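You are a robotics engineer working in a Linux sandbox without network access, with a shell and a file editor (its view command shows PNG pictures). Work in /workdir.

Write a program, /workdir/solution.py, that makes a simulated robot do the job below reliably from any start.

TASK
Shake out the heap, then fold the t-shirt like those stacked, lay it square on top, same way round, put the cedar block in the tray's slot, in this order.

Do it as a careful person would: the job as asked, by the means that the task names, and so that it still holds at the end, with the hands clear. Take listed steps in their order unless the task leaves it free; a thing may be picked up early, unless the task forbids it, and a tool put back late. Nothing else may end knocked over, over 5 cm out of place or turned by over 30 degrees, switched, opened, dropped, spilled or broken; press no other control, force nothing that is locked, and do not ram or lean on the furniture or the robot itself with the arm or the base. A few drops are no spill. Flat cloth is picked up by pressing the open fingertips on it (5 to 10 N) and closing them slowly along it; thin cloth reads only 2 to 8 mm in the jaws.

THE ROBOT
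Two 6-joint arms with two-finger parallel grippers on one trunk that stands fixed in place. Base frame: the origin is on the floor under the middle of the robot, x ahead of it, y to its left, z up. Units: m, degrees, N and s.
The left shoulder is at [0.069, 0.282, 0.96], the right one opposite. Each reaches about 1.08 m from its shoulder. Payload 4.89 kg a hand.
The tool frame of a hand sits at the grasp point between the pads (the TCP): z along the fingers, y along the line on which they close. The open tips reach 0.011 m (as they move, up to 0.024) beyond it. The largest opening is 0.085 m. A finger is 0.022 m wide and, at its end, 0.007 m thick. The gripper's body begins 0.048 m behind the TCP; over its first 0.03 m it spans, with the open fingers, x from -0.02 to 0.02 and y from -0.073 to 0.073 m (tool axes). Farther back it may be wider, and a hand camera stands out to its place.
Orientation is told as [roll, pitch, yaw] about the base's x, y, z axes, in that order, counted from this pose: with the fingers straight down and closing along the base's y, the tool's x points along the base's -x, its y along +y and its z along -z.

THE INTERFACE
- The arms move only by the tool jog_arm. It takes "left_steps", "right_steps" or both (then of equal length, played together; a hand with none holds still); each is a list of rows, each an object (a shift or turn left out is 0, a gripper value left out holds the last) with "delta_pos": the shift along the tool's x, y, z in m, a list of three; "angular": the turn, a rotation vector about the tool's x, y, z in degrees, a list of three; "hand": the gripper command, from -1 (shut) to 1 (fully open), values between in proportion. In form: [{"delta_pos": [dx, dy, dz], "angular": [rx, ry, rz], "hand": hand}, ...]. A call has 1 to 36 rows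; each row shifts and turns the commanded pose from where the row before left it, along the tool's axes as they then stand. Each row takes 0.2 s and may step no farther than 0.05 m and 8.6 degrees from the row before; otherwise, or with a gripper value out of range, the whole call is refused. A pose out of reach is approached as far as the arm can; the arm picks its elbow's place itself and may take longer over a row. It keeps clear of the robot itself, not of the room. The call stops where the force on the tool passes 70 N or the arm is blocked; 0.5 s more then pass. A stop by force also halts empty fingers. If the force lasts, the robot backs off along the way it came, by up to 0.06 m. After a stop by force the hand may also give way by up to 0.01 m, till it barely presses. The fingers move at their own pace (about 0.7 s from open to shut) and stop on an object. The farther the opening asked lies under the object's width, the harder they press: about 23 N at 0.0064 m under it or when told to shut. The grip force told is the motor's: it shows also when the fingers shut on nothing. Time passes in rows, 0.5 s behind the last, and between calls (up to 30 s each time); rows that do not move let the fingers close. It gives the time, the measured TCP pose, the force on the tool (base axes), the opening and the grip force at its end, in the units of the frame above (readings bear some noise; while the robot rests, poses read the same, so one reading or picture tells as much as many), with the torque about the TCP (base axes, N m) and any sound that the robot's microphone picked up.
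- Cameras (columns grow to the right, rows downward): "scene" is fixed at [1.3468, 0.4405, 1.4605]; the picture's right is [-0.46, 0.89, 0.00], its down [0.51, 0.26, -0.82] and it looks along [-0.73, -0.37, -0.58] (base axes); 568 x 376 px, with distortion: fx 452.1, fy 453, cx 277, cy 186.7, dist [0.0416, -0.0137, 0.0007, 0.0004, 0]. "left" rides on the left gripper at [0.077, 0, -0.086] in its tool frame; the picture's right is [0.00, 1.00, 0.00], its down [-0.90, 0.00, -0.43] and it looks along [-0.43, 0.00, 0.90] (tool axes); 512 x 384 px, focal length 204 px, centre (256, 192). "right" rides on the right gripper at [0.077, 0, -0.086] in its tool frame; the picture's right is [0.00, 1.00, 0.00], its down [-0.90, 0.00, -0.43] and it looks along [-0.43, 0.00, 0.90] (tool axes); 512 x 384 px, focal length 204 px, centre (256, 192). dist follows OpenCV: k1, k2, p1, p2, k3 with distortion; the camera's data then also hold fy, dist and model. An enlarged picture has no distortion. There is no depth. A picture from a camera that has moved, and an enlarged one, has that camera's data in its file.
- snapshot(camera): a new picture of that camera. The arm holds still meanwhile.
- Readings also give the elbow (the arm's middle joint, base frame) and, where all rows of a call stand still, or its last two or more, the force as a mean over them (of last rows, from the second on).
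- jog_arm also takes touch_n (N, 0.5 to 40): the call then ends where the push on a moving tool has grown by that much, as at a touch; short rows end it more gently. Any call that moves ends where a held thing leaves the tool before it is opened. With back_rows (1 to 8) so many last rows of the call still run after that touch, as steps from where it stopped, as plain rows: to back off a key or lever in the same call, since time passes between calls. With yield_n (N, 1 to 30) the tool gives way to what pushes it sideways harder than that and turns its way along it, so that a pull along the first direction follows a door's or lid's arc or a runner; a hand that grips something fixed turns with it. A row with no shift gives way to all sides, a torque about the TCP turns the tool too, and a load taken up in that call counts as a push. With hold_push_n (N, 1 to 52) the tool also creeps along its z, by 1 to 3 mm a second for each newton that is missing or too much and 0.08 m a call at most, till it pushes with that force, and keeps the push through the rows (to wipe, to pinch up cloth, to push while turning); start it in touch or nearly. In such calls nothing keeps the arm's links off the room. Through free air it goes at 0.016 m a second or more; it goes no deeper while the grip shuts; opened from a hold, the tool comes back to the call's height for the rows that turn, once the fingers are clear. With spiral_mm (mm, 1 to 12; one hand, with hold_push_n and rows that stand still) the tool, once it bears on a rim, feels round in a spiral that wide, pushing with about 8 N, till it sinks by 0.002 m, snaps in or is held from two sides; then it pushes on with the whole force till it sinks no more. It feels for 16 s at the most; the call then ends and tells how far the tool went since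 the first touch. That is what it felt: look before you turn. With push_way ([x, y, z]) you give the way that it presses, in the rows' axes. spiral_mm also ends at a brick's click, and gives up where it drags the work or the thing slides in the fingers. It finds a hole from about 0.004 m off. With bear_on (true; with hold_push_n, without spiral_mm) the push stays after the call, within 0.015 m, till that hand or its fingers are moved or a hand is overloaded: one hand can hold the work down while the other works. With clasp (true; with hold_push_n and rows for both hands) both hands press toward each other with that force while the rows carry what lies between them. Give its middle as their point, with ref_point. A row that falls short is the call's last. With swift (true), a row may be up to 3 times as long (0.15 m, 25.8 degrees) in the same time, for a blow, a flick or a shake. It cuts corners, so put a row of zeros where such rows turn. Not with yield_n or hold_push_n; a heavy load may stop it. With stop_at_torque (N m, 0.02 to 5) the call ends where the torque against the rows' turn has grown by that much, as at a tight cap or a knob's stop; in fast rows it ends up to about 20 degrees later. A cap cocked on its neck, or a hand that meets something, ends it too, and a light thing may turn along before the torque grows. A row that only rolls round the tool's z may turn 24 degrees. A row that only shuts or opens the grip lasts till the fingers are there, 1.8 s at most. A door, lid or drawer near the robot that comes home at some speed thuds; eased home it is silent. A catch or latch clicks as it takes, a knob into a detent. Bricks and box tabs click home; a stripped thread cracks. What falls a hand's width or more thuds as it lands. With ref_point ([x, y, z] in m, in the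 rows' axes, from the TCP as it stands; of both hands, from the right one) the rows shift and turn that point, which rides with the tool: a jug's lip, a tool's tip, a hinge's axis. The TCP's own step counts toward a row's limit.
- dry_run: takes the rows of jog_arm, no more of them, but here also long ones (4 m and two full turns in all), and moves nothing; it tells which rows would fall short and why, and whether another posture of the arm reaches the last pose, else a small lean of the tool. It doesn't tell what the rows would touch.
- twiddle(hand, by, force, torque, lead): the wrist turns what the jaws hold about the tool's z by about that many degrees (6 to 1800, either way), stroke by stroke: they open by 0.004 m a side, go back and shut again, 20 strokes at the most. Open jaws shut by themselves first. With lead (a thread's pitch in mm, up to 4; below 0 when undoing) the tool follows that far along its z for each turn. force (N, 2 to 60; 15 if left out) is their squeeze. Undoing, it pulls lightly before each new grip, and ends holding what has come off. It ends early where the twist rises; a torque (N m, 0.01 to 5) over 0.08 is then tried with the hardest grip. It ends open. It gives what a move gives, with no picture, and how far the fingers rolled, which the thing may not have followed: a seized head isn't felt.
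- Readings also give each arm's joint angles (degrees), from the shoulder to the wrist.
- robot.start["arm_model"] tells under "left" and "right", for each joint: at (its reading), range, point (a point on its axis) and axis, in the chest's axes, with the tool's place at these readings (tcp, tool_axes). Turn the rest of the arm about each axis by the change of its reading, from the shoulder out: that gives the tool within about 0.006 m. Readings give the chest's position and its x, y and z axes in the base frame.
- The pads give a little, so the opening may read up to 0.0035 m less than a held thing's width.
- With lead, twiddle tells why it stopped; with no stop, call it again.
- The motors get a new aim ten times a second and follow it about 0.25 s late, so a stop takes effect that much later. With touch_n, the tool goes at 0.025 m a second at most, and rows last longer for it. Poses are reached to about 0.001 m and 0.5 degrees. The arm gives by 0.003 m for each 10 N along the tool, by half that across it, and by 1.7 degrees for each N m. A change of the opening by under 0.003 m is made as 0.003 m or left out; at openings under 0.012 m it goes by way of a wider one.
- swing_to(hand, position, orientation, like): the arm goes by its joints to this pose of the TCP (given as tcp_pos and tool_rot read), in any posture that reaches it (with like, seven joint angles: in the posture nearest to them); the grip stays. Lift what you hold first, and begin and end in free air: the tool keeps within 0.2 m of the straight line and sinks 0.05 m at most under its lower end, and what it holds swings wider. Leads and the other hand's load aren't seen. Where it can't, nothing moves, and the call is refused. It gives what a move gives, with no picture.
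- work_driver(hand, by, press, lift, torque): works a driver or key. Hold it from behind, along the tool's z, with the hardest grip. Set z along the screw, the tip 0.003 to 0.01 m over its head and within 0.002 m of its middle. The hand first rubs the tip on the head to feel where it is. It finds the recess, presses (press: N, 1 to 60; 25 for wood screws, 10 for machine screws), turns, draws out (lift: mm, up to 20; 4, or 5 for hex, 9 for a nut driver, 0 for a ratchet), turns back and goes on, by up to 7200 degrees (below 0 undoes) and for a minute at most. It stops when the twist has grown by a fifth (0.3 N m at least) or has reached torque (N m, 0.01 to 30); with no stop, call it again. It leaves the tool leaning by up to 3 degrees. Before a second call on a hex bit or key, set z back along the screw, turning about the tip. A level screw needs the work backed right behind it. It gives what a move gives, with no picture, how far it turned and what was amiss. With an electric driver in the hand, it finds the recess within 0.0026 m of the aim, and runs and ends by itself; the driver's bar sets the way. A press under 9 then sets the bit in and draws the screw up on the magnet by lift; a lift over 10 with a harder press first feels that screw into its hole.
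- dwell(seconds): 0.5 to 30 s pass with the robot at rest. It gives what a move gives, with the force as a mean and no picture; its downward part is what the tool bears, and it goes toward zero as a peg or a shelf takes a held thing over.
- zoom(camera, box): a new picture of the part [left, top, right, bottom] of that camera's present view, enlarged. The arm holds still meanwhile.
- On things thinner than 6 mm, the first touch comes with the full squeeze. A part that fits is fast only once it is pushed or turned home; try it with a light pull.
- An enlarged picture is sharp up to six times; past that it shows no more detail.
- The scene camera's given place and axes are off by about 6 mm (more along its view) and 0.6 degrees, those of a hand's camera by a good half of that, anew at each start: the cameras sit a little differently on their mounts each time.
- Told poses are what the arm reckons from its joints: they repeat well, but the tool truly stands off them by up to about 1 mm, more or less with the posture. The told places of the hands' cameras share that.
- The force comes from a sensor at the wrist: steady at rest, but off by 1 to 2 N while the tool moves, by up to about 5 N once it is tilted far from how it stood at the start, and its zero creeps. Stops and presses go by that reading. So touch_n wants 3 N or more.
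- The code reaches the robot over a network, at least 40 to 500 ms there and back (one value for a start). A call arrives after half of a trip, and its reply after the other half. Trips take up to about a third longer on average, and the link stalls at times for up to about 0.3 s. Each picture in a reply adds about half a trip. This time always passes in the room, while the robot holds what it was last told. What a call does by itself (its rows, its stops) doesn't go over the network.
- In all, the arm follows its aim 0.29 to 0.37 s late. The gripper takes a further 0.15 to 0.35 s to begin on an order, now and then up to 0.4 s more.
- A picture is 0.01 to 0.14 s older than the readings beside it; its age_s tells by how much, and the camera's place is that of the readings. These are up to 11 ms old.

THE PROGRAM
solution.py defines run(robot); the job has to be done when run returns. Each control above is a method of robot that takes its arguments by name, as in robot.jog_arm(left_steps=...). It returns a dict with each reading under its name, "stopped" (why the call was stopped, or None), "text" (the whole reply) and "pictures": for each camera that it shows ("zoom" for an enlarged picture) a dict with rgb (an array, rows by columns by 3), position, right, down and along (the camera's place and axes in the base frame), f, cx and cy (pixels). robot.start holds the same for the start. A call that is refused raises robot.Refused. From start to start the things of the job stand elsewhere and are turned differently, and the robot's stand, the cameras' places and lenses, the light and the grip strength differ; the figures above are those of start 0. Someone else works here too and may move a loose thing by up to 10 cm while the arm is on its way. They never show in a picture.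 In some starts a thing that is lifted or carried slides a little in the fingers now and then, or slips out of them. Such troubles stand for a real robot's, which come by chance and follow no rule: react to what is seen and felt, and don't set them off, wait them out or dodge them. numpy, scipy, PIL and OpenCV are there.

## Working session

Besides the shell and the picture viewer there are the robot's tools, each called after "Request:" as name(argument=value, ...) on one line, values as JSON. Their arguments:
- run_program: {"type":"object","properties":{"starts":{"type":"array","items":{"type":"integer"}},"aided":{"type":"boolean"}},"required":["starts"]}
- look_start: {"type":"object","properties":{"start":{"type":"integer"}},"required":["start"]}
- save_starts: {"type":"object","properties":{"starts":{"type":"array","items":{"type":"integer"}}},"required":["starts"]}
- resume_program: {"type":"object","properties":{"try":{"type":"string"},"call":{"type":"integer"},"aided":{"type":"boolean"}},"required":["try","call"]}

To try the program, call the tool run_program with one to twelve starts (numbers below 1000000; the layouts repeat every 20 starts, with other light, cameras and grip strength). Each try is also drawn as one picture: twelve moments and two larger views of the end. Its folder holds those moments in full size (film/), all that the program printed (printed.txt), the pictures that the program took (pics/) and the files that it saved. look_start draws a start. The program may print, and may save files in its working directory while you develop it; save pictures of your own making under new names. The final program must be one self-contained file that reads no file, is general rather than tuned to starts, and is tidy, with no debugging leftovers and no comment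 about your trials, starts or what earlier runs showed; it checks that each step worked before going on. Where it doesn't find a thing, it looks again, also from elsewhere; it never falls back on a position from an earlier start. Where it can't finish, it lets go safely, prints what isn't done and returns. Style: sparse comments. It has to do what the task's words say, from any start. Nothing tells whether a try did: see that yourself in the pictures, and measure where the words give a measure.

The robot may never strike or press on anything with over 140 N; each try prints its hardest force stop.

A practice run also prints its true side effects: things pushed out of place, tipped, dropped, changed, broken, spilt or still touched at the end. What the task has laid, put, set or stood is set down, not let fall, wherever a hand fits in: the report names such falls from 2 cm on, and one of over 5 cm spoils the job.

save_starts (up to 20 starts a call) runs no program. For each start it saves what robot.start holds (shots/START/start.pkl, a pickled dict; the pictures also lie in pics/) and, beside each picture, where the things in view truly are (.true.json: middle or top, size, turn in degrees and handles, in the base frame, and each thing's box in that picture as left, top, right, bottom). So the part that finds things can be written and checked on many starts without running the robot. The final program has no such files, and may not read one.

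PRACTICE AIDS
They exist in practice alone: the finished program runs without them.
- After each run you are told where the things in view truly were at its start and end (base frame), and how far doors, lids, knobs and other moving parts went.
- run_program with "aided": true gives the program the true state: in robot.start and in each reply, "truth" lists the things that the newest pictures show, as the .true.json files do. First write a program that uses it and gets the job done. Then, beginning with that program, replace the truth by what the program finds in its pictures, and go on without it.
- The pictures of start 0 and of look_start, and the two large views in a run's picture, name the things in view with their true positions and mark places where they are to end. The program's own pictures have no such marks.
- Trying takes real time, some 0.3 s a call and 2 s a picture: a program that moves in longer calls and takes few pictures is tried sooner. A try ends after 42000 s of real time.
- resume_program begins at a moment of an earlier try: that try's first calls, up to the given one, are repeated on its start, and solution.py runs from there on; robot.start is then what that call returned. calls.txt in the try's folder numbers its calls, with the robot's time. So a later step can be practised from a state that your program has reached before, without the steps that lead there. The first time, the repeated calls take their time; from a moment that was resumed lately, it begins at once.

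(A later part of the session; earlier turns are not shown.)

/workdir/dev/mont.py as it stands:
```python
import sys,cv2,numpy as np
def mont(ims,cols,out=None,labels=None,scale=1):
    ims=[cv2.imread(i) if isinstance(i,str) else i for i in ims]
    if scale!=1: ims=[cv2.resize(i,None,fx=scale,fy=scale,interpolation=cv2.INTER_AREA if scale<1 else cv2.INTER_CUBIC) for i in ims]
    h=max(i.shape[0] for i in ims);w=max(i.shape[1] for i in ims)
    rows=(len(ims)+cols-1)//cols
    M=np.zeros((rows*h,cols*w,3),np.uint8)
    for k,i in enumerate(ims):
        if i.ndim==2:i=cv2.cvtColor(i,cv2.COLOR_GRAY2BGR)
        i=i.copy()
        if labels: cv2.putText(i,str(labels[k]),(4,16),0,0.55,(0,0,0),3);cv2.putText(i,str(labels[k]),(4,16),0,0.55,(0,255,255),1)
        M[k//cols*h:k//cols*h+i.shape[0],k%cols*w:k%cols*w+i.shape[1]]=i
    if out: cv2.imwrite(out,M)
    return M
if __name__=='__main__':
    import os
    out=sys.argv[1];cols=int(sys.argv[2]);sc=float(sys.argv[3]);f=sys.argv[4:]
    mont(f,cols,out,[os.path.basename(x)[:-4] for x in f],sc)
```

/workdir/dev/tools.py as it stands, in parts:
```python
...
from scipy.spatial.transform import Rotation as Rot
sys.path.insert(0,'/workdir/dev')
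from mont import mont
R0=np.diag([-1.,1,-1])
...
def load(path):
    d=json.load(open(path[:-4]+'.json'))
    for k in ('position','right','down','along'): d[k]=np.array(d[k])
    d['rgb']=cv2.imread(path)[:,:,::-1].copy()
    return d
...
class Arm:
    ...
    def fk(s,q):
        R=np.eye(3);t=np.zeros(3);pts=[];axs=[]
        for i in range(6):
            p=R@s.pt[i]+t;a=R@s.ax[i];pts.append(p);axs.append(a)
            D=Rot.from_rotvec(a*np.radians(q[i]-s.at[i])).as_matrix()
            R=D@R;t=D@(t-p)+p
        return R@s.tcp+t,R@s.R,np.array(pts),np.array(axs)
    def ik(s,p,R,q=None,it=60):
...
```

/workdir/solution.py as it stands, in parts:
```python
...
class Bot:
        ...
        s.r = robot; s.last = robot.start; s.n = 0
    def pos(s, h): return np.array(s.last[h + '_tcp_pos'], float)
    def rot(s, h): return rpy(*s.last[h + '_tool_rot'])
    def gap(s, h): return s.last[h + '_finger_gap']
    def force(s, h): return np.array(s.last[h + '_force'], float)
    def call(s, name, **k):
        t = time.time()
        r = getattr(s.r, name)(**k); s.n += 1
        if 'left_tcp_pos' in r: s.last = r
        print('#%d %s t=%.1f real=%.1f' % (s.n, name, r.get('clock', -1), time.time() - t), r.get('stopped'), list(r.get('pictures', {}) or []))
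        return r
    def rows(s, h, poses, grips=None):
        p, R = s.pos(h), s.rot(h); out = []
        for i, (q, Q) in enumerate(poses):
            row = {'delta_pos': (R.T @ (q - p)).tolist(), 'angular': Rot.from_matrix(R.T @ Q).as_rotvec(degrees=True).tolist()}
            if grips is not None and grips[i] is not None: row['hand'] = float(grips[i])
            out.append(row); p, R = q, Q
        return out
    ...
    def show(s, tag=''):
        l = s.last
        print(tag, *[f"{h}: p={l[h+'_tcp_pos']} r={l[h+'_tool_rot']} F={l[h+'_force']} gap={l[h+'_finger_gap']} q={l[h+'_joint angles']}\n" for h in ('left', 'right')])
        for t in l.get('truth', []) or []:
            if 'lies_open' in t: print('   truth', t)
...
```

```bash
cd /workdir && cat > dev/core.py <<'E'
import math

import cv2
import numpy as np
from scipy import ndimage, optimize
from scipy.spatial.transform import Rotation

HANDS = ('left', 'right')
SIDE = {'left': 1.0, 'right': -1.0}
OTHER = {'left': 'right', 'right': 'left'}
DOWN = np.diag([-1.0, 1.0, -1.0])
MAX_GAP = 0.085


def vec(*v):
    return np.array(v, float)


def unit(v):
    v = np.asarray(v, float)
    return v / (np.linalg.norm(v) + 1e-12)


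def at(xy, z):
    return vec(xy[0], xy[1], z)


def rpy(roll=0.0, pitch=0.0, yaw=0.0):
    return Rotation.from_euler('xyz', [roll, pitch, yaw], degrees=True).as_matrix() @ DOWN


def aim(yaw=0.0, lean=0.0, roll=0.0):
    """Fingers leaning from straight down towards the heading yaw; roll tips them along their closing line."""
    return rpy(roll, -lean, yaw)


def tip_length(gap):
    """How far the fingertips stand beyond the TCP at this opening."""
    return math.sqrt(0.0575 ** 2 - (gap / 2 - 0.0055) ** 2) - 0.033


def turn_between(a, b):
    return Rotation.from_matrix(a.T @ b).as_rotvec(degrees=True)


class Path:
    """Rows of poses and openings for both hands, played in as few calls as possible."""

    def __init__(self, bot, swift=False):
        self.bot, self.swift = bot, swift
        self.start = {h: (bot.pos(h), bot.rot(h), None) for h in HANDS}
        self.rows = []
        self.used = set()

    def end(self, hand):
        return (self.rows[-1] if self.rows else self.start)[hand]

    def to(self, goals, speed=0.24, gaps=None, rows=1, ease=False):
        """Straight move; goals maps a hand to (position, rotation), either of which may be None."""
        gaps = gaps or {}
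        step = min(speed * 0.2, 0.145 if self.swift else 0.049)
        turn = min(25.0 if self.swift else 8.4, max(8.4, step * 170))
        peak = 1.5 if ease else 1.0
        legs = {}
        for h in HANDS:
            p, R, _ = self.end(h)
            q, Q = goals.get(h, (None, None))
            shift = np.zeros(3) if q is None else q - p
            w = np.zeros(3) if Q is None else turn_between(R, Q)
            legs[h] = (p, R, shift, w)
            rows = max(rows, math.ceil(peak * np.linalg.norm(shift) / step - 1e-6),
                       math.ceil(peak * np.linalg.norm(w) / turn - 1e-6))
        self.used |= set(goals) | set(gaps)
        for i in range(1, rows + 1):
            t = i / rows
            t = t * t * (3 - 2 * t) if ease else t
            self.rows.append({h: (p + t * shift, R @ Rotation.from_rotvec(t * w, degrees=True).as_matrix(), gaps.get(h))
                              for h, (p, R, shift, w) in legs.items()})
        return self

    def by(self, shifts, **kw):
        return self.to({h: (self.end(h)[0] + d, None) for h, d in shifts.items()}, **kw)

    def wait(self, rows, gaps=None):
        return self.to({}, rows=rows, gaps=gaps)

    def play(self, **options):
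        if self.swift:
            options['swift'] = True
        last = self.start
        for i in range(0, len(self.rows), 36):
            steps = {h: [] for h in self.used or HANDS}
            for row in self.rows[i:i + 36]:
                for h in steps:
                    (p, R, _), (q, Q, gap) = last[h], row[h]
                    step = {'delta_pos': (R.T @ (q - p)).tolist(), 'angular': turn_between(R, Q).tolist()}
                    if gap is not None:
                        step['hand'] = float(np.clip(2 * gap / MAX_GAP - 1, -1, 1))
                    steps[h].append(step)
                last = row
            reply = self.bot.call('jog_arm', **{h + '_steps': s for h, s in steps.items()}, **options)
            if reply['stopped']:
                return False
        return all(np.linalg.norm(self.bot.pos(h) - last[h][0]) < 0.015 for h in self.used)


class Bot:
    def __init__(self, robot):
        self.robot = robot
        self.state = robot.start

    def call(self, name, **args):
        reply = getattr(self.robot, name)(**args)
        if 'left_tcp_pos' in reply:
            self.state = reply
        return reply

    def pos(self, hand):
        return np.array(self.state[hand + '_tcp_pos'], float)

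    def rot(self, hand):
        return rpy(*self.state[hand + '_tool_rot'])

    def gap(self, hand):
        return self.state[hand + '_finger_gap']

    def force(self, hand):
        return np.array(self.state[hand + '_force'], float)

    def path(self, swift=False):
        return Path(self, swift)
E
cat > dev/devlog.py <<'E'

import pickle, time, json
class DevBot(Bot):
    def __init__(self, robot):
        super().__init__(robot)
        self.n = 0; self.k = 0; self.f = open('log.txt', 'a'); self.truth = robot.start.get('truth')
    def log(self, *a):
        print(*[np.round(x, 3).tolist() if isinstance(x, (np.ndarray, float, np.floating)) else x for x in a], file=self.f); self.f.flush()
    def call(self, name, **args):
        t = time.time()
        r = super().call(name, **args); self.n += 1
        if r.get('truth'): self.truth = r['truth']
        if name not in ('snapshot', 'zoom'):
            s = self.state
            n = max(len(args.get('left_steps', [])), len(args.get('right_steps', [])))
            self.log('#%d %s n=%d t=%.1f real=%.0f' % (self.n, name, n, s['clock'], time.time() - t), r.get('stopped') or '', {k: v for k, v in args.items() if 'steps' not in k} or '',
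                     *['| %s %s %s F%s g%.4f' % (h[0], np.round(s[h + '_tcp_pos'], 3).tolist(), np.round(s[h + '_tool_rot']).astype(int).tolist(), s[h + '_force'], s[h + '_finger_gap']) for h in HANDS if h + '_steps' in args or name != 'jog_arm'])
            for line in r['text'].split('\n'):
                if not line.startswith(('left_', 'right_', 'clock', 'chest')) and 'joints allow' not in line: self.log('     !', line[:200])
            t = self.shirt()
            if t and r.get('truth'): self.log('     T', t['own_corners'], t['neck'], t['lies_open'], t['top_z'])
        return r
    def shirt(self):
        for t in self.truth or []:
            if 'lies_open' in t: return t
    def thing(self, name):
        for t in self.truth or []:
            if name in t['name']: return t
    def keep(self, pic, tag):
        self.k += 1
        name = 'p%02d_%s' % (self.k, tag)
        cv2.imwrite(name + '.png', pic['rgb'][:, :, ::-1])
        d = {k: (v.tolist() if isinstance(v, np.ndarray) else v) for k, v in pic.items() if k != 'rgb'}
        d['truth'] = self.shirt(); d['state'] = {k: v for k, v in self.state.items() if k.startswith(('left_', 'right_'))}
        json.dump(d, open(name + '.json', 'w'))
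        self.log('   #%d pic' % self.n, name)
        return pic
    def snap(self, cam, tag):
        return self.keep(self.call('snapshot', camera=cam)['pictures'][cam], tag + '_' + cam)
    def zoom(self, cam, box, tag):
        return self.keep(self.call('zoom', camera=cam, box=box)['pictures']['zoom'], tag + '_z' + cam)

def start_no(robot):
    xs = [1.3468, 1.322, 1.2621, 0.9779, 0.7984, 0.854, 1.6986, 1.2011, 1.3075, 1.0863, 0.8162, 0.7302, 1.3605, 0.8358, 1.1151, 1.2305, 0.7973, 1.0562, 1.1271, 1.3938]
    return int(np.argmin(np.abs(np.array(xs) - robot.start['pictures']['scene']['position'][0])))
E
cat > dev/fake.py <<'E'
"""Kinematics-only stand-in: checks row limits, reach and hand clearance."""
import sys,pickle,os,json
sys.path.insert(0,'/workdir/dev')
from tools import *
class Refused(Exception): pass
class Fake:
    Refused=Refused
    def __init__(s,n=0,truth=None,render=None):
        s.start=pickle.load(open(f'/workdir/shots/{n}/start.pkl','rb'))
        T={}
        for c in ['scene','left','right']:
            for t in json.load(open(f'/workdir/shots/{n}/pics/000_{c}.true.json'))['things']: T[t['name']]=t
        s.start['truth']=list(T.values());s.truthf=truth;s.render=render
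        s.arm={h:Arm(h) for h in ('left','right')};s.t=0
        s.q={h:np.array(s.start[h+'_joint angles'])[[0,1,3,4,5,6]] for h in s.arm}
        s.p={h:np.array(s.start[h+'_tcp_pos']) for h in s.arm};s.R={h:rpy(*s.start[h+'_tool_rot']) for h in s.arm}
        s.g={h:0.085 for h in s.arm};s.n=0
    def reply(s):
        r={'stopped':None,'text':'','clock':s.t,'pictures':{}}
        for h in s.arm:
            r[h+'_tcp_pos']=s.p[h].tolist();r[h+'_tool_rot']=Rot.from_matrix(s.R[h]@R0).as_euler('xyz',degrees=True).tolist()
            r[h+'_force']=[0,0,0];r[h+'_finger_gap']=max(s.g[h],0.005);r[h+'_joint angles']=np.insert(s.q[h],2,0).tolist();r[h+'_grasp_force']=0;r[h+'_wrist_torque']=[0,0,0]
        r['truth']=s.truthf(s) if s.truthf else s.start['truth']
        return r
    def caps(s,h):
        p,R,pts,ax=s.arm[h].fk(s.q[h]);w=p-0.242*R[:,2]
        return [(p+0.015*R[:,2],p-0.04*R[:,2],0.02),(p-0.07*R[:,2],w,0.05),(w,pts[4],0.055),(pts[4],pts[3],0.055),(pts[3],pts[2],0.055),(p+R@[0.07,0,-0.09],p+R@[0.03,0,-0.1],0.025)]
    def jog_arm(s,left_steps=None,right_steps=None,swift=False,**k):
        S={h:v for h,v in (('left',left_steps),('right',right_steps)) if v}
        n=len(next(iter(S.values())));assert n<=36 and all(len(v)==n for v in S.values());s.n+=1
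        warn={}
        for i in range(n):
            for h,v in S.items():
                d=np.array(v[i].get('delta_pos',[0,0,0]));a=np.array(v[i].get('angular',[0,0,0]))
                assert np.linalg.norm(d)<=(0.15 if swift else 0.05) and np.linalg.norm(a)<=(25.8 if swift else 8.6),(d,a)
                s.p[h]=s.p[h]+s.R[h]@d;s.R[h]=s.R[h]@Rot.from_rotvec(a,degrees=True).as_matrix()
                if 'hand' in v[i]: s.g[h]=(v[i]['hand']+1)/2*0.085
                q,e=s.arm[h].ik(s.p[h],s.R[h],s.q[h],30)
                if np.abs(q-s.q[h]).max()>(45 if swift else 25): warn[h+' jump']=(i,np.round(q-s.q[h]))
                s.q[h]=q
                if e>1e-3 or q[2]<10: warn[h+' reach']=(i,np.round(s.p[h],3),round(e,3),np.round(q))
                if abs(q[4])<15 or abs(q[4])>165: warn[h+' wrist']=(i,np.round(q))
                for j,(a_,b_,r) in enumerate(s.caps(h)[1:]):
                    for c in (a_,b_):
                        if c[0]+r>0.605 and c[2]-r<0.85: warn[h+' table']=(i,j,np.round(c,3))
            t=np.linspace(0,1,8)[:,None]
            m=min(np.linalg.norm((a+t*(b-a))[:,None]-(c+t*(d-c))[None],axis=2).min()-r1-r2 for a,b,r1 in s.caps('left') for c,d,r2 in s.caps('right'))
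            if m<0.03: warn['arms']=(i,round(m,3))
        if warn: print('WARN call',s.n,warn)
        s.t+=0.2*n+0.8
        return s.reply()
    def dwell(s,seconds):
        s.t+=seconds+0.3;s.n+=1;return s.reply()
    def snapshot(s,camera):
        s.t+=0.4;s.n+=1;p=dict(s.start['pictures'][camera])
        if camera!='scene':
            R=s.R[camera];p.update(position=s.p[camera]+R@[0.077,0,-0.086],right=R@[0,1,0],down=R@[-0.9023,0,-0.4311],along=R@[-0.4311,0,0.9023])
        if s.render: p['rgb']=s.render(s,p)
        return {'stopped':None,'text':'','pictures':{camera:p}}
    def zoom(s,camera,box):
        p=s.snapshot(camera)['pictures'][camera];k=512/(box[2]-box[0])
        p.update(f=p['f']*k,cx=(p['cx']-box[0])*k,cy=(p['cy']-box[1])*k)
        if s.render: p['rgb']=s.render(s,p)
        return {'stopped':None,'text':'','pictures':{'zoom':p}}
def loadsol(path='/workdir/solution.py'):
    import importlib.util
    sp=importlib.util.spec_from_file_location('sol',path);m=importlib.util.module_from_spec(sp);sp.loader.exec_module(m);return m
E
cat > dev/e3.py <<'E'

TABLE = 0.85
def pinch(b, spots, gap=0.04, press=7, own=False):
    """spots: hand -> (xy, yaw, lean)"""
    above, low = {}, {}
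    for h, (xy, yaw, lean) in spots.items():
        R = aim(yaw, lean)
        tip = at(xy, TABLE + 0.008 + 0.011 * math.sin(math.radians(lean)))
        low[h] = (tip - R[:, 2] * tip_length(gap), R)
        above[h] = (low[h][0] + vec(0, 0, 0.05), R)
    b.path(True).to(above, speed=0.5, gaps={h: gap for h in spots}).to(low, speed=0.12).play()
    p = b.path()
    if own:
        p.by({h: vec(0, 0, -0.008) for h in spots})
        for g in (0.75, 0.5, 0.25, 0): p.wait(1, {h: g * gap for h in spots})
        p.play()
    else:
        p.wait(2, {h: gap for h in spots})
        for g in (0.75, 0.5, 0.25, 0): p.wait(1, {h: g * gap for h in spots})
        p.play(hold_push_n=press)

def corners(b):
    return np.array(b.shirt()['own_corners'])

def shake(b, hands):
    p = b.path(True)
    for d in (0.06, -0.1, 0.1, -0.06):
        p.by({h: vec(-0.3 * d, 0, d) for h in hands}, speed=0.7)
    p.wait(3).play()

def run(robot):
    b = DevBot(robot); s = start_no(robot)
    off = {0: (0, 0), 1: (0, 0), 2: (0.03, 0.03), 3: (-0.03, -0.03), 7: (0.03, -0.04), 8: (-0.03, 0.03)}.get(s, (0, 0))
    own = s in (2, 7, 8)
    c = vec(*b.shirt()['centre'][:2]) + off
    VIEW = {h: (vec(0.62, 0.06 + SIDE[h] * 0.27, 1.17), aim(-SIDE[h] * 50, 20)) for h in HANDS}
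    b.path(True).to({'left': (at(c, 1.03), aim(-15, 5)), 'right': VIEW['right']}, speed=0.5).to({'left': (at(c, 0.91), None)}, speed=0.25).wait(1, {'left': 0}).play()
    held = {}
    for hold, z in (('left', 1.36), ('right', 1.50)):
        take = OTHER[hold]; sg = SIDE[hold]
        top = vec(0.77, 0.06 - sg * 0.06, z)
        R = aim(-sg * 25, 55 if z < 1.4 else 80)
        p = b.path(True)
        if hold == 'right':
            p.by({'right': vec(0, 0, 0.1)}, gaps={'left': 0.085})
        p.to({hold: (top, R), take: VIEW[take]}, speed=0.4).play()
        shake(b, [hold])
        b.snap(take, 'hang'); b.snap('scene', 'hang')
        C = corners(b); k = int(np.argmin(C[:, 2])); L = z - C[k, 2]
        b.log('lowest', k, 'L', L, 'dists', np.linalg.norm(C - top, axis=1))
        p = b.path(True).to({hold: (vec(0.78, 0.06 - sg * 0.08, TABLE + L + 0.01), aim(-sg * 25, 50 if z < 1.4 else 70))}, speed=0.3)
        p.to({hold: (vec(0.76, 0.06 + sg * 0.2, TABLE + L - 0.17), aim(-sg * 15, 35 if z < 1.4 else 45)), take: (vec(0.76, 0.06 - sg * 0.17, 1.07), aim(-sg * -20, 5))}, speed=0.25).play()
        b.snap(take, 'tip'); b.snap('scene', 'tip')
        tip = corners(b)[k]
        d = unit(b.pos(hold)[:2] - tip[:2])
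        pinch(b, {take: (tip[:2] + 0.022 * d, 0, 10)}, own=own)
        held[take] = k
        b.snap(take, 'pinched')
    b.path(True).by({'left': vec(0, 0, 0.08)}).to({h: (vec(0.78, 0.06 + SIDE[h] * (L / 2 - 0.055), 1.28), aim(-SIDE[h] * 10, 45)) for h in HANDS}, speed=0.35).play()
    b.path().by({h: vec(0, SIDE[h] * 0.055, 0) for h in HANDS}, rows=6).play(touch_n=3)
    shake(b, HANDS)
    b.snap('scene', 'diag')
    low = 1.28 - corners(b)[:, 2].min()
    ys = {h: b.pos(h)[1] - SIDE[h] * 0.005 for h in HANDS}
    p = b.path(True).to({h: (vec(0.95, ys[h], TABLE + low + 0.02), aim(-SIDE[h] * 10, 55)) for h in HANDS}, speed=0.3)
    p.to({h: (vec(0.64, ys[h], TABLE + 0.05), aim(0, 30)) for h in HANDS}, speed=0.3).wait(2, {h: 0.05 for h in HANDS})
    p.by({h: vec(-0.03, 0, 0.06) for h in HANDS}).to({'left': (vec(0.72, 0.12, 1.25), aim(-5, 5)), 'right': (vec(0.6, -0.25, 1.2), aim(20, 10))}, speed=0.5, gaps={h: 0.085 for h in HANDS}).play()
    b.snap('left', 'diaglaid'); b.snap('scene', 'diaglaid')
    C = corners(b); mid = vec(*b.shirt()['centre'][:2])
    ks = sorted((2, 3), key=lambda k: -C[k, 1])
    spots = {}
    for h, k in zip(HANDS, ks):
        xy = C[k, :2] + 0.022 * unit(mid - C[k, :2])
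        spots[h] = (xy, -SIDE[h] * 15, 10 if xy[0] < 0.85 else 35)
    pinch(b, spots, own=own)
    b.path(True).by({h: vec(0, 0, 0.08) for h in HANDS}).to({h: (vec(0.78, 0.06 + SIDE[h] * 0.17, 1.33), aim(-SIDE[h] * 10, 50)) for h in HANDS}, speed=0.35).play()
    b.path().by({h: vec(0, SIDE[h] * 0.11, 0) for h in HANDS}, rows=11).play(touch_n=3)
    shake(b, HANDS)
    b.snap('scene', 'sleeves')
    low = 1.33 - corners(b)[:, 2].min()
    ys = {h: b.pos(h)[1] - SIDE[h] * 0.005 for h in HANDS}
    p = b.path(True).to({h: (vec(0.96, ys[h], TABLE + low + 0.02), aim(-SIDE[h] * 10, 60)) for h in HANDS}, speed=0.3)
    p.to({h: (vec(0.66, ys[h], TABLE + 0.04), aim(0, 30)) for h in HANDS}, speed=0.3).wait(2, {h: 0.05 for h in HANDS})
    p.by({h: vec(-0.03, 0, 0.06) for h in HANDS}).to({'left': (vec(0.72, 0.12, 1.25), aim(-5, 5)), 'right': (vec(0.6, -0.25, 1.2), aim(20, 10))}, speed=0.5, gaps={h: 0.085 for h in HANDS}).play()
    b.snap('left', 'flat'); b.zoom('left', [116, 60, 396, 270], 'flat'); b.snap('scene', 'flat')
E
cat dev/core.py dev/devlog.py dev/e3.py > solution.py
cat > dev/t3.py <<'E'
from fake import *
os.makedirs('/tmp/w',exist_ok=True);os.chdir('/tmp/w')
if os.path.exists('log.txt'):os.remove('log.txt')
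def truth(s):
    n=s.n
    if n<6: C=[[0.77,0,1.03]]*4
    elif n<11: C=[[0.77,-0.02,0.855]]*4
    elif n<16: C=[[0.77,0.12,0.96]]*4
    elif n<21: C=[[0.77,0.15,0.855]]*4
    elif n<26: C=[[0.77,0.15,0.95]]*4
    elif n<30: C=[[0.77,0.15,0.95]]*2+[[0.97,0.15,0.85],[0.65,-0.18,0.85]]
    else: C=[[0.77,0.15,0.96]]*4
    return [{'name':'y','centre':[0.82,0.07,0.88],'own_corners':C,'neck':0,'lies_open':0,'top_z':0}]
f=Fake(0,truth);loadsol().run(f);print(f.t)
E
cd dev && python3 t3.py; grep -v ' T ' /tmp/w/log.txt | cut -c1-170
```

```text
WARN call 13 {'right reach': (2, array([0.752, 0.12 , 1.56 ]), np.float64(0.045), array([ 31.,  51.,   2., 126.,  96.,   1.]))}
59.59999999999999
#1 jog_arm n=9 t=2.6 real=0  {'swift': True} | l [0.821, 0.065, 0.91] [0, -5, -15] F[0, 0, 0] g0.0050 | r [0.62, -0.21, 1.17] [0, -20, 50] F[0, 0, 0] g0.0850
     ! 
#2 jog_arm n=6 t=4.6 real=0  {'swift': True} | l [0.77, 0.0, 1.36] [0, -55, -25] F[0, 0, 0] g0.0050 | r [0.62, -0.21, 1.17] [0, -20, 50] F[0, 0, 0] g0.0850
     ! 
#3 jog_arm n=7 t=6.8 real=0  {'swift': True} | l [0.77, 0.0, 1.36] [0, -55, -25] F[0, 0, 0] g0.0050
     ! 
   #4 pic p01_hang_right
   #5 pic p02_hang_scene
lowest 0 L 0.33 dists [0.33, 0.33, 0.33, 0.33]
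#6 jog_arm n=10 t=10.4 real=0  {'swift': True} | l [0.76, 0.26, 1.01] [0, -35, -15] F[0, 0, 0] g0.0050 | r [0.76, -0.11, 1.07] [0, -5, 20] F[0, 0, 0] g0.0850
     ! 
   #7 pic p03_tip_right
   #8 pic p04_tip_scene
#9 jog_arm n=5 t=13.0 real=0  {'swift': True} | r [0.765, 0.002, 0.882] [0, -10, 0] F[0, 0, 0] g0.0400
     ! 
#10 jog_arm n=6 t=15.0 real=0  {'hold_push_n': 7} | r [0.765, 0.002, 0.882] [0, -10, 0] F[0, 0, 0] g0.0050
     ! 
   #11 pic p05_pinched_right
#12 jog_arm n=10 t=18.2 real=0  {'swift': True} | l [0.62, 0.33, 1.17] [0, -20, -50] F[0, 0, 0] g0.0850 | r [0.77, 0.12, 1.5] [0, -80, 25] F[0, 0, 0] g0.0050
     ! 
#13 jog_arm n=7 t=20.4 real=0  {'swift': True} | r [0.77, 0.12, 1.5] [0, -80, 25] F[0, 0, 0] g0.0050
     ! 
   #14 pic p06_hang_left
   #15 pic p07_hang_scene
lowest 0 L 0.54 dists [0.54, 0.54, 0.54, 0.54]
#16 jog_arm n=9 t=23.8 real=0  {'swift': True} | l [0.76, 0.23, 1.07] [0, -5, -20] F[0, 0, 0] g0.0850 | r [0.76, -0.14, 1.22] [0, -45, 15] F[0, 0, 0] g0.0050
     ! 
   #17 pic p08_tip_left
   #18 pic p09_tip_scene
#19 jog_arm n=5 t=26.4 real=0  {'swift': True} | l [0.765, 0.128, 0.882] [0, -10, 0] F[0, 0, 0] g0.0400
     ! 
#20 jog_arm n=6 t=28.4 real=0  {'hold_push_n': 7} | l [0.765, 0.128, 0.882] [0, -10, 0] F[0, 0, 0] g0.0050
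     ! 
   #21 pic p10_pinched_left
#22 jog_arm n=8 t=31.2 real=0  {'swift': True} | l [0.78, 0.275, 1.28] [0, -45, -10] F[0, 0, 0] g0.0050 | r [0.78, -0.155, 1.28] [0, -45, 10] F[0, 0, 0] g0.0050
     ! 
#23 jog_arm n=6 t=33.2 real=0  {'touch_n': 3} | l [0.78, 0.33, 1.28] [0, -45, -10] F[0, 0, 0] g0.0050 | r [0.78, -0.21, 1.28] [0, -45, 10] F[0, 0, 0] g0.0050
     ! 
#24 jog_arm n=7 t=35.4 real=0  {'swift': True} | l [0.78, 0.33, 1.28] [0, -45, -10] F[0, 0, 0] g0.0050 | r [0.78, -0.21, 1.28] [0, -45, 10] F[0, 0, 0] g0.0050
     ! 
   #25 pic p11_diag_scene
#26 jog_arm n=20 t=40.6 real=0  {'swift': True} | l [0.72, 0.12, 1.25] [0, -5, -5] F[0, 0, 0] g0.0850 | r [0.6, -0.25, 1.2] [0, -10, 20] F[0, 0, 0] g0.0850
     ! 
   #27 pic p12_diaglaid_left
   #28 pic p13_diaglaid_scene
#29 jog_arm n=7 t=43.6 real=0  {'swift': True} | l [0.938, 0.143, 0.883] [0, -35, -15] F[0, 0, 0] g0.0400 | r [0.659, -0.163, 0.882] [0, -10, 15] F[0, 0, 0] g0.0400
     ! 
#30 jog_arm n=6 t=45.6 real=0  {'hold_push_n': 7} | l [0.938, 0.143, 0.883] [0, -35, -15] F[0, 0, 0] g0.0050 | r [0.659, -0.163, 0.882] [0, -10, 15] F[0, 0, 0] g0.0050
     ! 
#31 jog_arm n=8 t=48.0 real=0  {'swift': True} | l [0.78, 0.23, 1.33] [0, -50, -10] F[0, 0, 0] g0.0050 | r [0.78, -0.11, 1.33] [0, -50, 10] F[0, 0, 0] g0.0050
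     ! 
#32 jog_arm n=11 t=51.0 real=0  {'touch_n': 3} | l [0.78, 0.34, 1.33] [0, -50, -10] F[0, 0, 0] g0.0050 | r [0.78, -0.22, 1.33] [0, -50, 10] F[0, 0, 0] g0.0050
     ! 
#33 jog_arm n=7 t=53.2 real=0  {'swift': True} | l [0.78, 0.34, 1.33] [0, -50, -10] F[0, 0, 0] g0.0050 | r [0.78, -0.22, 1.33] [0, -50, 10] F[0, 0, 0] g0.0050
     ! 
   #34 pic p14_sleeves_scene
#35 jog_arm n=20 t=58.4 real=0  {'swift': True} | l [0.72, 0.12, 1.25] [0, -5, -5] F[0, 0, 0] g0.0850 | r [0.6, -0.25, 1.2] [0, -10, 20] F[0, 0, 0] g0.0850
     ! 
   #36 pic p15_flat_left
   #37 pic p16_flat_zleft
   #38 pic p17_flat_scene
```

```bash
cd /workdir && sed -i "s/('right', 1.50)/('right', 1.46)/; s/top = vec(0.77, 0.06 - sg \* 0.06, z)/top = vec(0.75, 0.03, z)/" dev/e3.py && sed -i "s/if not line.startswith(('left_'/if line and not line.startswith(('left_'/" dev/devlog.py && cat dev/core.py dev/devlog.py dev/e3.py > solution.py && cd dev && python3 t3.py
```

```text
59.39999999999999
```

Request:
run_program(starts=[0,1,2,3,7,8], aided=true)

```text
start 0: the program ran to its end; ended at 73 s after 38 calls; force stops 0; side effects: none; picture: runs/005_start0/film.png
truly, at the start (base frame, m): yellow t-shirt middle [0.821, 0.065, 0.887], its own corners (two of the hem, then the upper outer ends) [[0.888, 0.097, 0.854], [0.819, 0.099, 0.852], [0.757, 0.137, 0.855], [0.856, -0.025, 0.855]], the middle of its top edge [0.758, 0.02, 0.859], 18% lying open; cedar block middle [0.726, -0.266, 0.86], turned -108.0 degrees; tray's slot top [0.772, 0.398, 0.858], turned -94.0 degrees; folded green t-shirt middle [0.782, 0.549, 0.909], turned -93.0 degrees; wooden tray middle [0.779, 0.507, 0.859], turned -94.0 degrees; folded white t-shirt middle [0.784, 0.554, 0.888], turned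 -92.0 degrees; folded blue t-shirt middle [0.778, 0.548, 0.868], turned -95.0 degrees
truly, at the end (base frame, m): yellow t-shirt middle [0.792, -0.233, 0.871], its own corners (two of the hem, then the upper outer ends) [[0.678, -0.252, 0.855], [0.877, -0.313, 0.853], [0.955, -0.213, 0.851], [0.652, -0.276, 0.86]], the middle of its top edge [0.771, -0.23, 0.864], 30% lying open; tray's slot top [0.772, 0.398, 0.858], turned -94.0 degrees; eyelet press lever middle [1.045, -0.23, 1.149], turned to -0.0 degrees (shut 0.0, open 50.0); eyelet press ram middle [1.07, -0.23, 0.959], slid to 0.0 (shut 0.0, open 0.022); blank coaster middle [0.82, -0.52, 0.852], turned 96.0 degrees
truly, parts that move: work table third drawer slides from 0 (shut) to 296 (open) mm: 0 at the start, 0 to 0 on the way, 0 at the end; eyelet press ram slides from 0 (shut) to 22 (open) mm: -0 at the start, -0 to -0 on the way, 0 at the end; work table second drawer slides from 0 (shut) to 296 (open) mm: 0 at the start, 0 to 0 on the way, 0 at the end; eyelet press lever turns from 0 (shut) to 50 (open) degrees: -0 at the start, -0 to -0 on the way, -0 at the end; heat press heat dial turns from 0 (shut) to 180 (open) degrees: 0 at the start, 0 to 0 on the way, 0 at the end; label printer power switch turns from -7 (shut) to 7 (open) degrees: -7 at the start, -7 to -7 on the way, -7 at the end

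start 1: the program ran to its end; ended at 81 s after 38 calls; force stops 0; side effects: none; picture: runs/005_start1/film.png
truly, at the start (base frame, m): yellow t-shirt middle [0.819, 0.076, 0.887], its own corners (two of the hem, then the upper outer ends) [[0.752, 0.043, 0.854], [0.821, 0.041, 0.852], [0.883, 0.003, 0.855], [0.784, 0.165, 0.855]], the middle of its top edge [0.882, 0.12, 0.859], 18% lying open; cedar block middle [0.704, -0.244, 0.86], turned -66.0 degrees; tray's slot top [0.773, 0.376, 0.858], turned -83.0 degrees
truly, at the end (base frame, m): yellow t-shirt middle [0.744, 0.057, 0.857], its own corners (two of the hem, then the upper outer ends) [[0.928, -0.073, 0.86], [0.914, 0.209, 0.853], [0.679, 0.262, 0.862], [0.658, -0.146, 0.855]], the middle of its top edge [0.736, 0.05, 0.856], 72% lying open; cedar block middle [0.704, -0.244, 0.86], turned -66.0 degrees; tray's slot top [0.773, 0.376, 0.858], turned -83.0 degrees; eyelet press lever middle [1.045, -0.23, 1.149], turned to -0.0 degrees (shut 0.0, open 50.0)
truly, parts that move: work table third drawer slides from 0 (shut) to 296 (open) mm: 0 at the start, 0 to 0 on the way, 0 at the end; work table second drawer slides from 0 (shut) to 296 (open) mm: 0 at the start, 0 to 0 on the way, 0 at the end; eyelet press ram slides from 0 (shut) to 22 (open) mm: -0 at the start, -0 to -0 on the way, -0 at the end; eyelet press lever turns from 0 (shut) to 50 (open) degrees: -0 at the start, -0 to -0 on the way, -0 at the end

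start 2: the program ran to its end; ended at 79 s after 38 calls; force stops 0; side effects: none; picture: runs/005_start2/film.png
truly, at the start (base frame, m): yellow t-shirt middle [0.821, 0.065, 0.887], its own corners (two of the hem, then the upper outer ends) [[0.888, 0.097, 0.854], [0.819, 0.099, 0.852], [0.757, 0.137, 0.855], [0.856, -0.025, 0.855]], the middle of its top edge [0.758, 0.02, 0.859], 18% lying open; cedar block middle [0.709, -0.27, 0.86], turned -120.0 degrees; tray's slot top [0.768, 0.395, 0.858], turned -92.0 degrees
truly, at the end (base frame, m): yellow t-shirt middle [0.749, 0.068, 0.856], its own corners (two of the hem, then the upper outer ends) [[0.921, 0.222, 0.852], [0.935, -0.057, 0.859], [0.669, -0.139, 0.863], [0.663, 0.265, 0.854]], the middle of its top edge [0.739, 0.068, 0.856], 72% lying open; cedar block middle [0.709, -0.27, 0.86], turned -120.0 degrees; tray's slot top [0.768, 0.395, 0.858], turned -92.0 degrees; eyelet press lever middle [1.045, -0.23, 1.149], turned to -0.0 degrees (shut 0.0, open 50.0)
truly, parts that move: work table third drawer slides from 0 (shut) to 296 (open) mm: 0 at the start, 0 to 0 on the way, 0 at the end; work table second drawer slides from 0 (shut) to 296 (open) mm: 0 at the start, 0 to 0 on the way, 0 at the end; eyelet press ram slides from 0 (shut) to 22 (open) mm: -0 at the start, -0 to -0 on the way, -0 at the end; eyelet press lever turns from 0 (shut) to 50 (open) degrees: -0 at the start, -0 to -0 on the way, -0 at the end

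start 3: the program ran to its end; ended at 91 s after 38 calls; force stops 0; side effects: none; picture: runs/005_start3/film.png
truly, at the start (base frame, m): yellow t-shirt middle [0.821, 0.065, 0.887], its own corners (two of the hem, then the upper outer ends) [[0.888, 0.097, 0.854], [0.819, 0.099, 0.852], [0.757, 0.137, 0.855], [0.856, -0.025, 0.855]], the middle of its top edge [0.758, 0.02, 0.859], 18% lying open; cedar block middle [0.72, -0.248, 0.86], turned -103.0 degrees; tray's slot top [0.742, 0.384, 0.858], turned -98.0 degrees; folded green t-shirt middle [0.763, 0.534, 0.909], turned -98.0 degrees; wooden tray middle [0.757, 0.492, 0.859], turned -98.0 degrees
truly, at the end (base frame, m): yellow t-shirt middle [0.742, 0.059, 0.857], its own corners (two of the hem, then the upper outer ends) [[0.902, -0.097, 0.853], [0.93, 0.195, 0.859], [0.685, 0.244, 0.876], [0.624, -0.084, 0.881]], the middle of its top edge [0.711, 0.04, 0.859], 70% lying open; cedar block middle [0.72, -0.248, 0.86], turned -103.0 degrees; tray's slot top [0.742, 0.384, 0.858], turned -98.0 degrees; eyelet press lever middle [1.045, -0.23, 1.149], turned to -0.0 degrees (shut 0.0, open 50.0)
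truly, parts that move: work table third drawer slides from 0 (shut) to 296 (open) mm: 0 at the start, 0 to 0 on the way, 0 at the end; work table second drawer slides from 0 (shut) to 296 (open) mm: 0 at the start, 0 to 0 on the way, 0 at the end; eyelet press lever turns from 0 (shut) to 50 (open) degrees: -0 at the start, -0 to -0 on the way, -0 at the end; eyelet press ram slides from 0 (shut) to 22 (open) mm: -0 at the start, -0 to -0 on the way, -0 at the end

start 7: the program ran to its end; ended at 83 s after 38 calls; force stops 0; side effects: none; picture: runs/005_start7/film.png
truly, at the start (base frame, m): yellow t-shirt middle [0.819, 0.076, 0.887], its own corners (two of the hem, then the upper outer ends) [[0.752, 0.043, 0.854], [0.821, 0.041, 0.852], [0.883, 0.003, 0.855], [0.784, 0.165, 0.855]], the middle of its top edge [0.882, 0.12, 0.859], 18% lying open; cedar block middle [0.713, -0.248, 0.86], turned -107.0 degrees; tray's slot top [0.767, 0.395, 0.858], turned -92.0 degrees
truly, at the end (base frame, m): yellow t-shirt middle [0.745, 0.074, 0.856], its own corners (two of the hem, then the upper outer ends) [[0.928, -0.051, 0.852], [0.915, 0.226, 0.859], [0.686, 0.269, 0.866], [0.675, -0.148, 0.861]], the middle of its top edge [0.736, 0.067, 0.856], 70% lying open; cedar block middle [0.713, -0.248, 0.86], turned -107.0 degrees; tray's slot top [0.767, 0.395, 0.858], turned -92.0 degrees; eyelet press lever middle [1.045, -0.23, 1.149], turned to -0.0 degrees (shut 0.0, open 50.0)
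truly, parts that move: work table third drawer slides from 0 (shut) to 296 (open) mm: 0 at the start, 0 to 0 on the way, 0 at the end; eyelet press ram slides from 0 (shut) to 22 (open) mm: -0 at the start, -0 to -0 on the way, -0 at the end; eyelet press lever turns from 0 (shut) to 50 (open) degrees: -0 at the start, -0 to -0 on the way, -0 at the end; work table second drawer slides from 0 (shut) to 296 (open) mm: 0 at the start, 0 to 0 on the way, 0 at the end; label printer power switch turns from -7 (shut) to 7 (open) degrees: -7 at the start, -7 to -7 on the way, -7 at the end

start 8: the program ran to its end; ended at 76 s after 38 calls; force stops 0; side effects: none; picture: runs/005_start8/film.png
truly, at the start (base frame, m): yellow t-shirt middle [0.819, 0.076, 0.887], its own corners (two of the hem, then the upper outer ends) [[0.752, 0.043, 0.854], [0.821, 0.041, 0.852], [0.883, 0.003, 0.855], [0.784, 0.165, 0.855]], the middle of its top edge [0.882, 0.12, 0.859], 18% lying open; cedar block middle [0.71, -0.234, 0.86], turned -75.0 degrees; tray's slot top [0.758, 0.366, 0.858], turned -96.0 degrees; folded green t-shirt middle [0.775, 0.516, 0.909], turned -96.0 degrees
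truly, at the end (base frame, m): yellow t-shirt middle [0.796, 0.227, 0.866], its own corners (two of the hem, then the upper outer ends) [[1.01, 0.181, 0.852], [0.914, 0.24, 0.874], [0.666, 0.225, 0.9], [0.891, 0.218, 0.889]], the middle of its top edge [0.679, 0.215, 0.88], 36% lying open; cedar block middle [0.71, -0.234, 0.86], turned -75.0 degrees; tray's slot top [0.758, 0.366, 0.858], turned -96.0 degrees; eyelet press lever middle [1.045, -0.23, 1.149], turned to -0.0 degrees (shut 0.0, open 50.0)
truly, parts that move: work table third drawer slides from 0 (shut) to 296 (open) mm: 0 at the start, 0 to 0 on the way, 0 at the end; work table second drawer slides from 0 (shut) to 296 (open) mm: 0 at the start, 0 to 0 on the way, 0 at the end; eyelet press lever turns from 0 (shut) to 50 (open) degrees: -0 at the start, -0 to -0 on the way, -0 at the end; eyelet press ram slides from 0 (shut) to 22 (open) mm: -0 at the start, -0 to -0 on the way, -0 at the end
```

```bash
cd /workdir; ls runs/005_start1; cut -c1-230 runs/005_start1/log.txt | grep -v ' pic '
python3 -c "
from dev.tools import *
S=[0,1,2,3,7,8]
mont([glob.glob(f'runs/005_start{s}/p*_{t}.png')[0] for t in ('diaglaid_left','flat_zleft') for s in S],3,'dev/a.png',[f'{s} {t}' for t in ('diag','flat') for s in S])
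"
```

```text
calls.txt
film
film.png
log.txt
p01_hang_right.json
p01_hang_right.png
p02_hang_scene.json
p02_hang_scene.png
p03_tip_right.json
p03_tip_right.png
p04_tip_scene.json
p04_tip_scene.png
p05_pinched_right.json
p05_pinched_right.png
p06_hang_left.json
p06_hang_left.png
p07_hang_scene.json
p07_hang_scene.png
p08_tip_left.json
p08_tip_left.png
p09_tip_scene.json
p09_tip_scene.png
p10_pinched_left.json
p10_pinched_left.png
p11_diag_scene.json
p11_diag_scene.png
p12_diaglaid_left.json
p12_diaglaid_left.png
p13_diaglaid_scene.json
p13_diaglaid_scene.png
p14_sleeves_scene.json
p14_sleeves_scene.png
p15_flat_left.json
p15_flat_left.png
p16_flat_zleft.json
p16_flat_zleft.png
p17_flat_scene.json
p17_flat_scene.png
pics
printed.txt
solution.py
#1 jog_arm n=8 t=5.1 real=119  {'swift': True} | l [0.819, 0.076, 0.91] [0, -5, -15] F[-0.3, -0.2, 0.5] g0.0100 | r [0.62, -0.21, 1.17] [0, -20, 50] F[-0.3, -0.2, 0.2] g0.0852
     T [[0.751, 0.044, 0.855], [0.824, 0.041, 0.852], [0.886, 0.004, 0.856], [0.784, 0.166, 0.855]] [0.887, 0.123, 0.859] 0.18 0.944
#2 jog_arm n=6 t=7.8 real=102  {'swift': True} | l [0.752, 0.03, 1.36] [0, -55, -25] F[-0.8, 0.5, -1.1] g0.0100 | r [0.62, -0.21, 1.17] [0, -20, 50] F[-0.1, -0.2, 0.4] g0.0852
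     T [[0.765, -0.04, 1.178], [0.805, -0.015, 1.288], [0.856, 0.007, 1.289], [0.739, 0.037, 1.143]] [0.829, 0.065, 1.236] 0.13 1.399
#3 jog_arm n=7 t=10.8 real=142  {'swift': True} | l [0.751, 0.03, 1.36] [0, -55, -25] F[-0.9, 0.9, -1.7] g0.0100
     T [[0.739, -0.022, 1.167], [0.796, -0.012, 1.272], [0.852, 0.012, 1.285], [0.725, 0.04, 1.144]] [0.822, 0.056, 1.228] 0.12 1.399
lowest 3 L 0.217 dists [0.201, 0.108, 0.128, 0.219]
#6 jog_arm n=12 t=15.0 real=230  {'swift': True} | l [0.761, 0.26, 0.897] [0, -35, -15] F[-0.4, 0.3, 0.5] g0.0100 | r [0.759, -0.11, 1.069] [0, -5, 20] F[0.0, 0.2, 0.0] g0.0852
     T [[0.701, 0.087, 0.868], [0.768, 0.178, 0.866], [0.866, 0.189, 0.867], [0.67, 0.14, 0.851]] [0.825, 0.186, 0.859] 0.2 0.935
#9 jog_arm n=7 t=17.4 real=129  {'swift': True} | r [0.679, 0.158, 0.884] [0, -10, 0] F[-0.5, 0.0, 0.5] g0.0400
     T [[0.701, 0.086, 0.865], [0.768, 0.178, 0.866], [0.866, 0.188, 0.867], [0.67, 0.14, 0.851]] [0.825, 0.186, 0.859] 0.2 0.935
#10 jog_arm n=6 t=25.6 real=482  {'hold_push_n': 7} | r [0.681, 0.158, 0.876] [0, -10, 0] F[-1.1, -1.0, 7.4] g0.0032
     T [[0.685, 0.103, 0.863], [0.767, 0.178, 0.866], [0.866, 0.188, 0.867], [0.673, 0.154, 0.85]] [0.824, 0.186, 0.859] 0.2 0.935
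#12 jog_arm n=10 t=29.3 real=106  {'swift': True} | l [0.62, 0.332, 1.17] [0, -20, -50] F[-0.4, 0.3, -0.1] g0.0852 | r [0.752, 0.03, 1.455] [0, -80, 25] F[0.0, -0.7, -0.8] g0.0028
     T [[0.839, 0.093, 1.173], [0.785, 0.121, 1.022], [0.769, 0.019, 1.028], [0.778, 0.042, 1.431]] [0.855, 0.027, 1.245] 0.15 1.459
#13 jog_arm n=7 t=32.2 real=87  {'swift': True} | r [0.751, 0.029, 1.456] [0, -80, 25] F[0.6, -0.5, -0.7] g0.0028
     T [[0.807, 0.09, 1.164], [0.787, 0.109, 1.017], [0.761, 0.019, 1.025], [0.774, 0.038, 1.427]] [0.852, 0.017, 1.24] 0.14 1.457
lowest 1 L 0.443 dists [0.308, 0.451, 0.435, 0.041]
#16 jog_arm n=11 t=35.5 real=95  {'swift': True} | l [0.76, 0.23, 1.069] [0, -5, -20] F[-0.4, 0.2, -0.3] g0.0852 | r [0.76, -0.139, 1.123] [0, -45, 15] F[-0.1, -0.1, -0.4] g0.0028
     T [[0.848, 0.019, 0.874], [0.816, 0.181, 0.853], [0.813, 0.109, 0.859], [0.765, -0.137, 1.085]] [0.838, -0.106, 0.887] 0.34 1.111
#19 jog_arm n=5 t=37.4 real=58  {'swift': True} | l [0.808, 0.16, 0.883] [0, -10, 0] F[-0.3, 0.4, 0.7] g0.0400
     T [[0.848, 0.019, 0.874], [0.816, 0.181, 0.851], [0.813, 0.109, 0.859], [0.765, -0.136, 1.085]] [0.838, -0.105, 0.887] 0.33 1.111
#20 jog_arm n=6 t=40.9 real=120  {'hold_push_n': 7} | l [0.81, 0.159, 0.877] [0, -10, 0] F[-0.5, -1.3, 7.4] g0.0040
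     T [[0.873, 0.024, 0.875], [0.809, 0.16, 0.852], [0.817, 0.113, 0.856], [0.765, -0.136, 1.085]] [0.842, -0.107, 0.888] 0.34 1.111
#22 jog_arm n=7 t=43.2 real=79  {'swift': True} | l [0.779, 0.227, 1.277] [0, -45, -10] F[-1.0, 1.0, -1.0] g0.0040 | r [0.779, -0.106, 1.28] [0, -45, 10] F[-0.6, -0.3, 0.0] g0.0028
     T [[0.889, 0.111, 1.074], [0.792, 0.225, 1.256], [0.778, 0.19, 0.961], [0.785, -0.102, 1.242]] [0.818, -0.027, 1.047] 0.28 1.279
#23 jog_arm n=6 t=46.1 real=98  {'touch_n': 3} | l [0.779, 0.281, 1.276] [0, -45, -10] F[-0.3, -0.9, -1.3] g0.0040 | r [0.779, -0.161, 1.28] [0, -45, 10] F[-0.1, 1.4, -1.0] g0.0028
     T [[0.847, 0.1, 1.126], [0.792, 0.28, 1.255], [0.775, 0.181, 0.986], [0.784, -0.153, 1.244]] [0.803, -0.038, 1.067] 0.24 1.279
#24 jog_arm n=7 t=48.2 real=74  {'swift': True} | l [0.779, 0.281, 1.276] [0, -45, -10] F[-0.5, -0.5, -1.3] g0.0040 | r [0.779, -0.161, 1.28] [0, -45, 10] F[-0.5, 0.7, -0.4] g0.0028
     T [[0.828, 0.1, 1.12], [0.792, 0.28, 1.255], [0.798, 0.184, 0.985], [0.783, -0.155, 1.243]] [0.804, -0.039, 1.065] 0.22 1.278
#26 jog_arm n=19 t=53.9 real=134  {'swift': True} | l [0.72, 0.119, 1.25] [0, -5, -5] F[0.5, -0.1, -0.3] g0.0852 | r [0.6, -0.25, 1.201] [0, -10, 20] F[-0.7, 0.4, -0.6] g0.0852
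     T [[0.793, 0.096, 0.868], [0.649, 0.279, 0.864], [0.883, 0.206, 0.856], [0.646, -0.165, 0.851]] [0.837, -0.029, 0.852] 0.67 0.879
#29 jog_arm n=7 t=56.2 real=19  {'swift': True} | l [0.855, 0.195, 0.883] [0, -35, -15] F[-0.5, 0.7, -0.8] g0.0400 | r [0.648, -0.144, 0.882] [0, -10, 15] F[-0.4, 0.1, 0.5] g0.0400
     T [[0.793, 0.096, 0.868], [0.649, 0.279, 0.864], [0.883, 0.206, 0.856], [0.646, -0.165, 0.851]] [0.837, -0.029, 0.852] 0.67 0.879
#30 jog_arm n=6 t=66.2 real=335  {'hold_push_n': 7} | l [0.862, 0.193, 0.877] [0, -35, -15] F[-2.1, 0.7, 6.7] g0.0032 | r [0.651, -0.143, 0.876] [0, -10, 15] F[-1.1, 1.3, 6.0] g0.0036
     T [[0.796, 0.086, 0.868], [0.646, 0.274, 0.865], [0.886, 0.192, 0.851], [0.642, -0.147, 0.856]] [0.839, -0.021, 0.852] 0.64 0.876
#31 jog_arm n=8 t=69.3 real=87  {'swift': True} | l [0.782, 0.229, 1.325] [0, -50, -10] F[-1.0, 0.5, -1.2] g0.0032 | r [0.78, -0.113, 1.326] [0, -50, 10] F[-0.5, 0.0, -0.4] g0.0036
     T [[0.824, -0.094, 1.041], [0.767, 0.177, 1.02], [0.812, 0.228, 1.303], [0.786, -0.113, 1.305]] [0.837, 0.042, 1.22] 0.22 1.341
#32 jog_arm n=11 t=71.6 real=64 stopped in row 5 (left hand): the force on the tool changed by as much as was asked; the commanded pose now lies on the row's line, as far along as the tool got {'touch_n': 3} | l [0.781, 0.262, 1.3
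     ! stopped in row 5 (left hand): the force on the tool changed by as much as was asked; the commanded pose now lies on the row's line, as far along as the tool got
     T [[0.812, -0.088, 1.058], [0.78, 0.18, 1.038], [0.811, 0.261, 1.302], [0.786, -0.146, 1.304]] [0.842, 0.049, 1.269] 0.2 1.338
#33 jog_arm n=7 t=73.7 real=50  {'swift': True} | l [0.781, 0.261, 1.324] [0, -50, -10] F[-0.3, -1.3, -1.2] g0.0032 | r [0.78, -0.146, 1.326] [0, -50, 10] F[-0.6, 1.2, -1.1] g0.0036
     T [[0.821, -0.092, 1.057], [0.781, 0.178, 1.037], [0.812, 0.26, 1.303], [0.785, -0.146, 1.304]] [0.842, 0.048, 1.27] 0.19 1.339
#35 jog_arm n=20 t=80.3 real=97  {'swift': True} | l [0.72, 0.121, 1.25] [0, -5, -5] F[-0.6, 0.5, 0.0] g0.0852 | r [0.599, -0.249, 1.201] [0, -10, 20] F[-0.3, -0.3, 0.0] g0.0852
     T [[0.928, -0.073, 0.86], [0.914, 0.209, 0.853], [0.679, 0.262, 0.862], [0.658, -0.146, 0.855]] [0.736, 0.05, 0.856] 0.72 0.891
```

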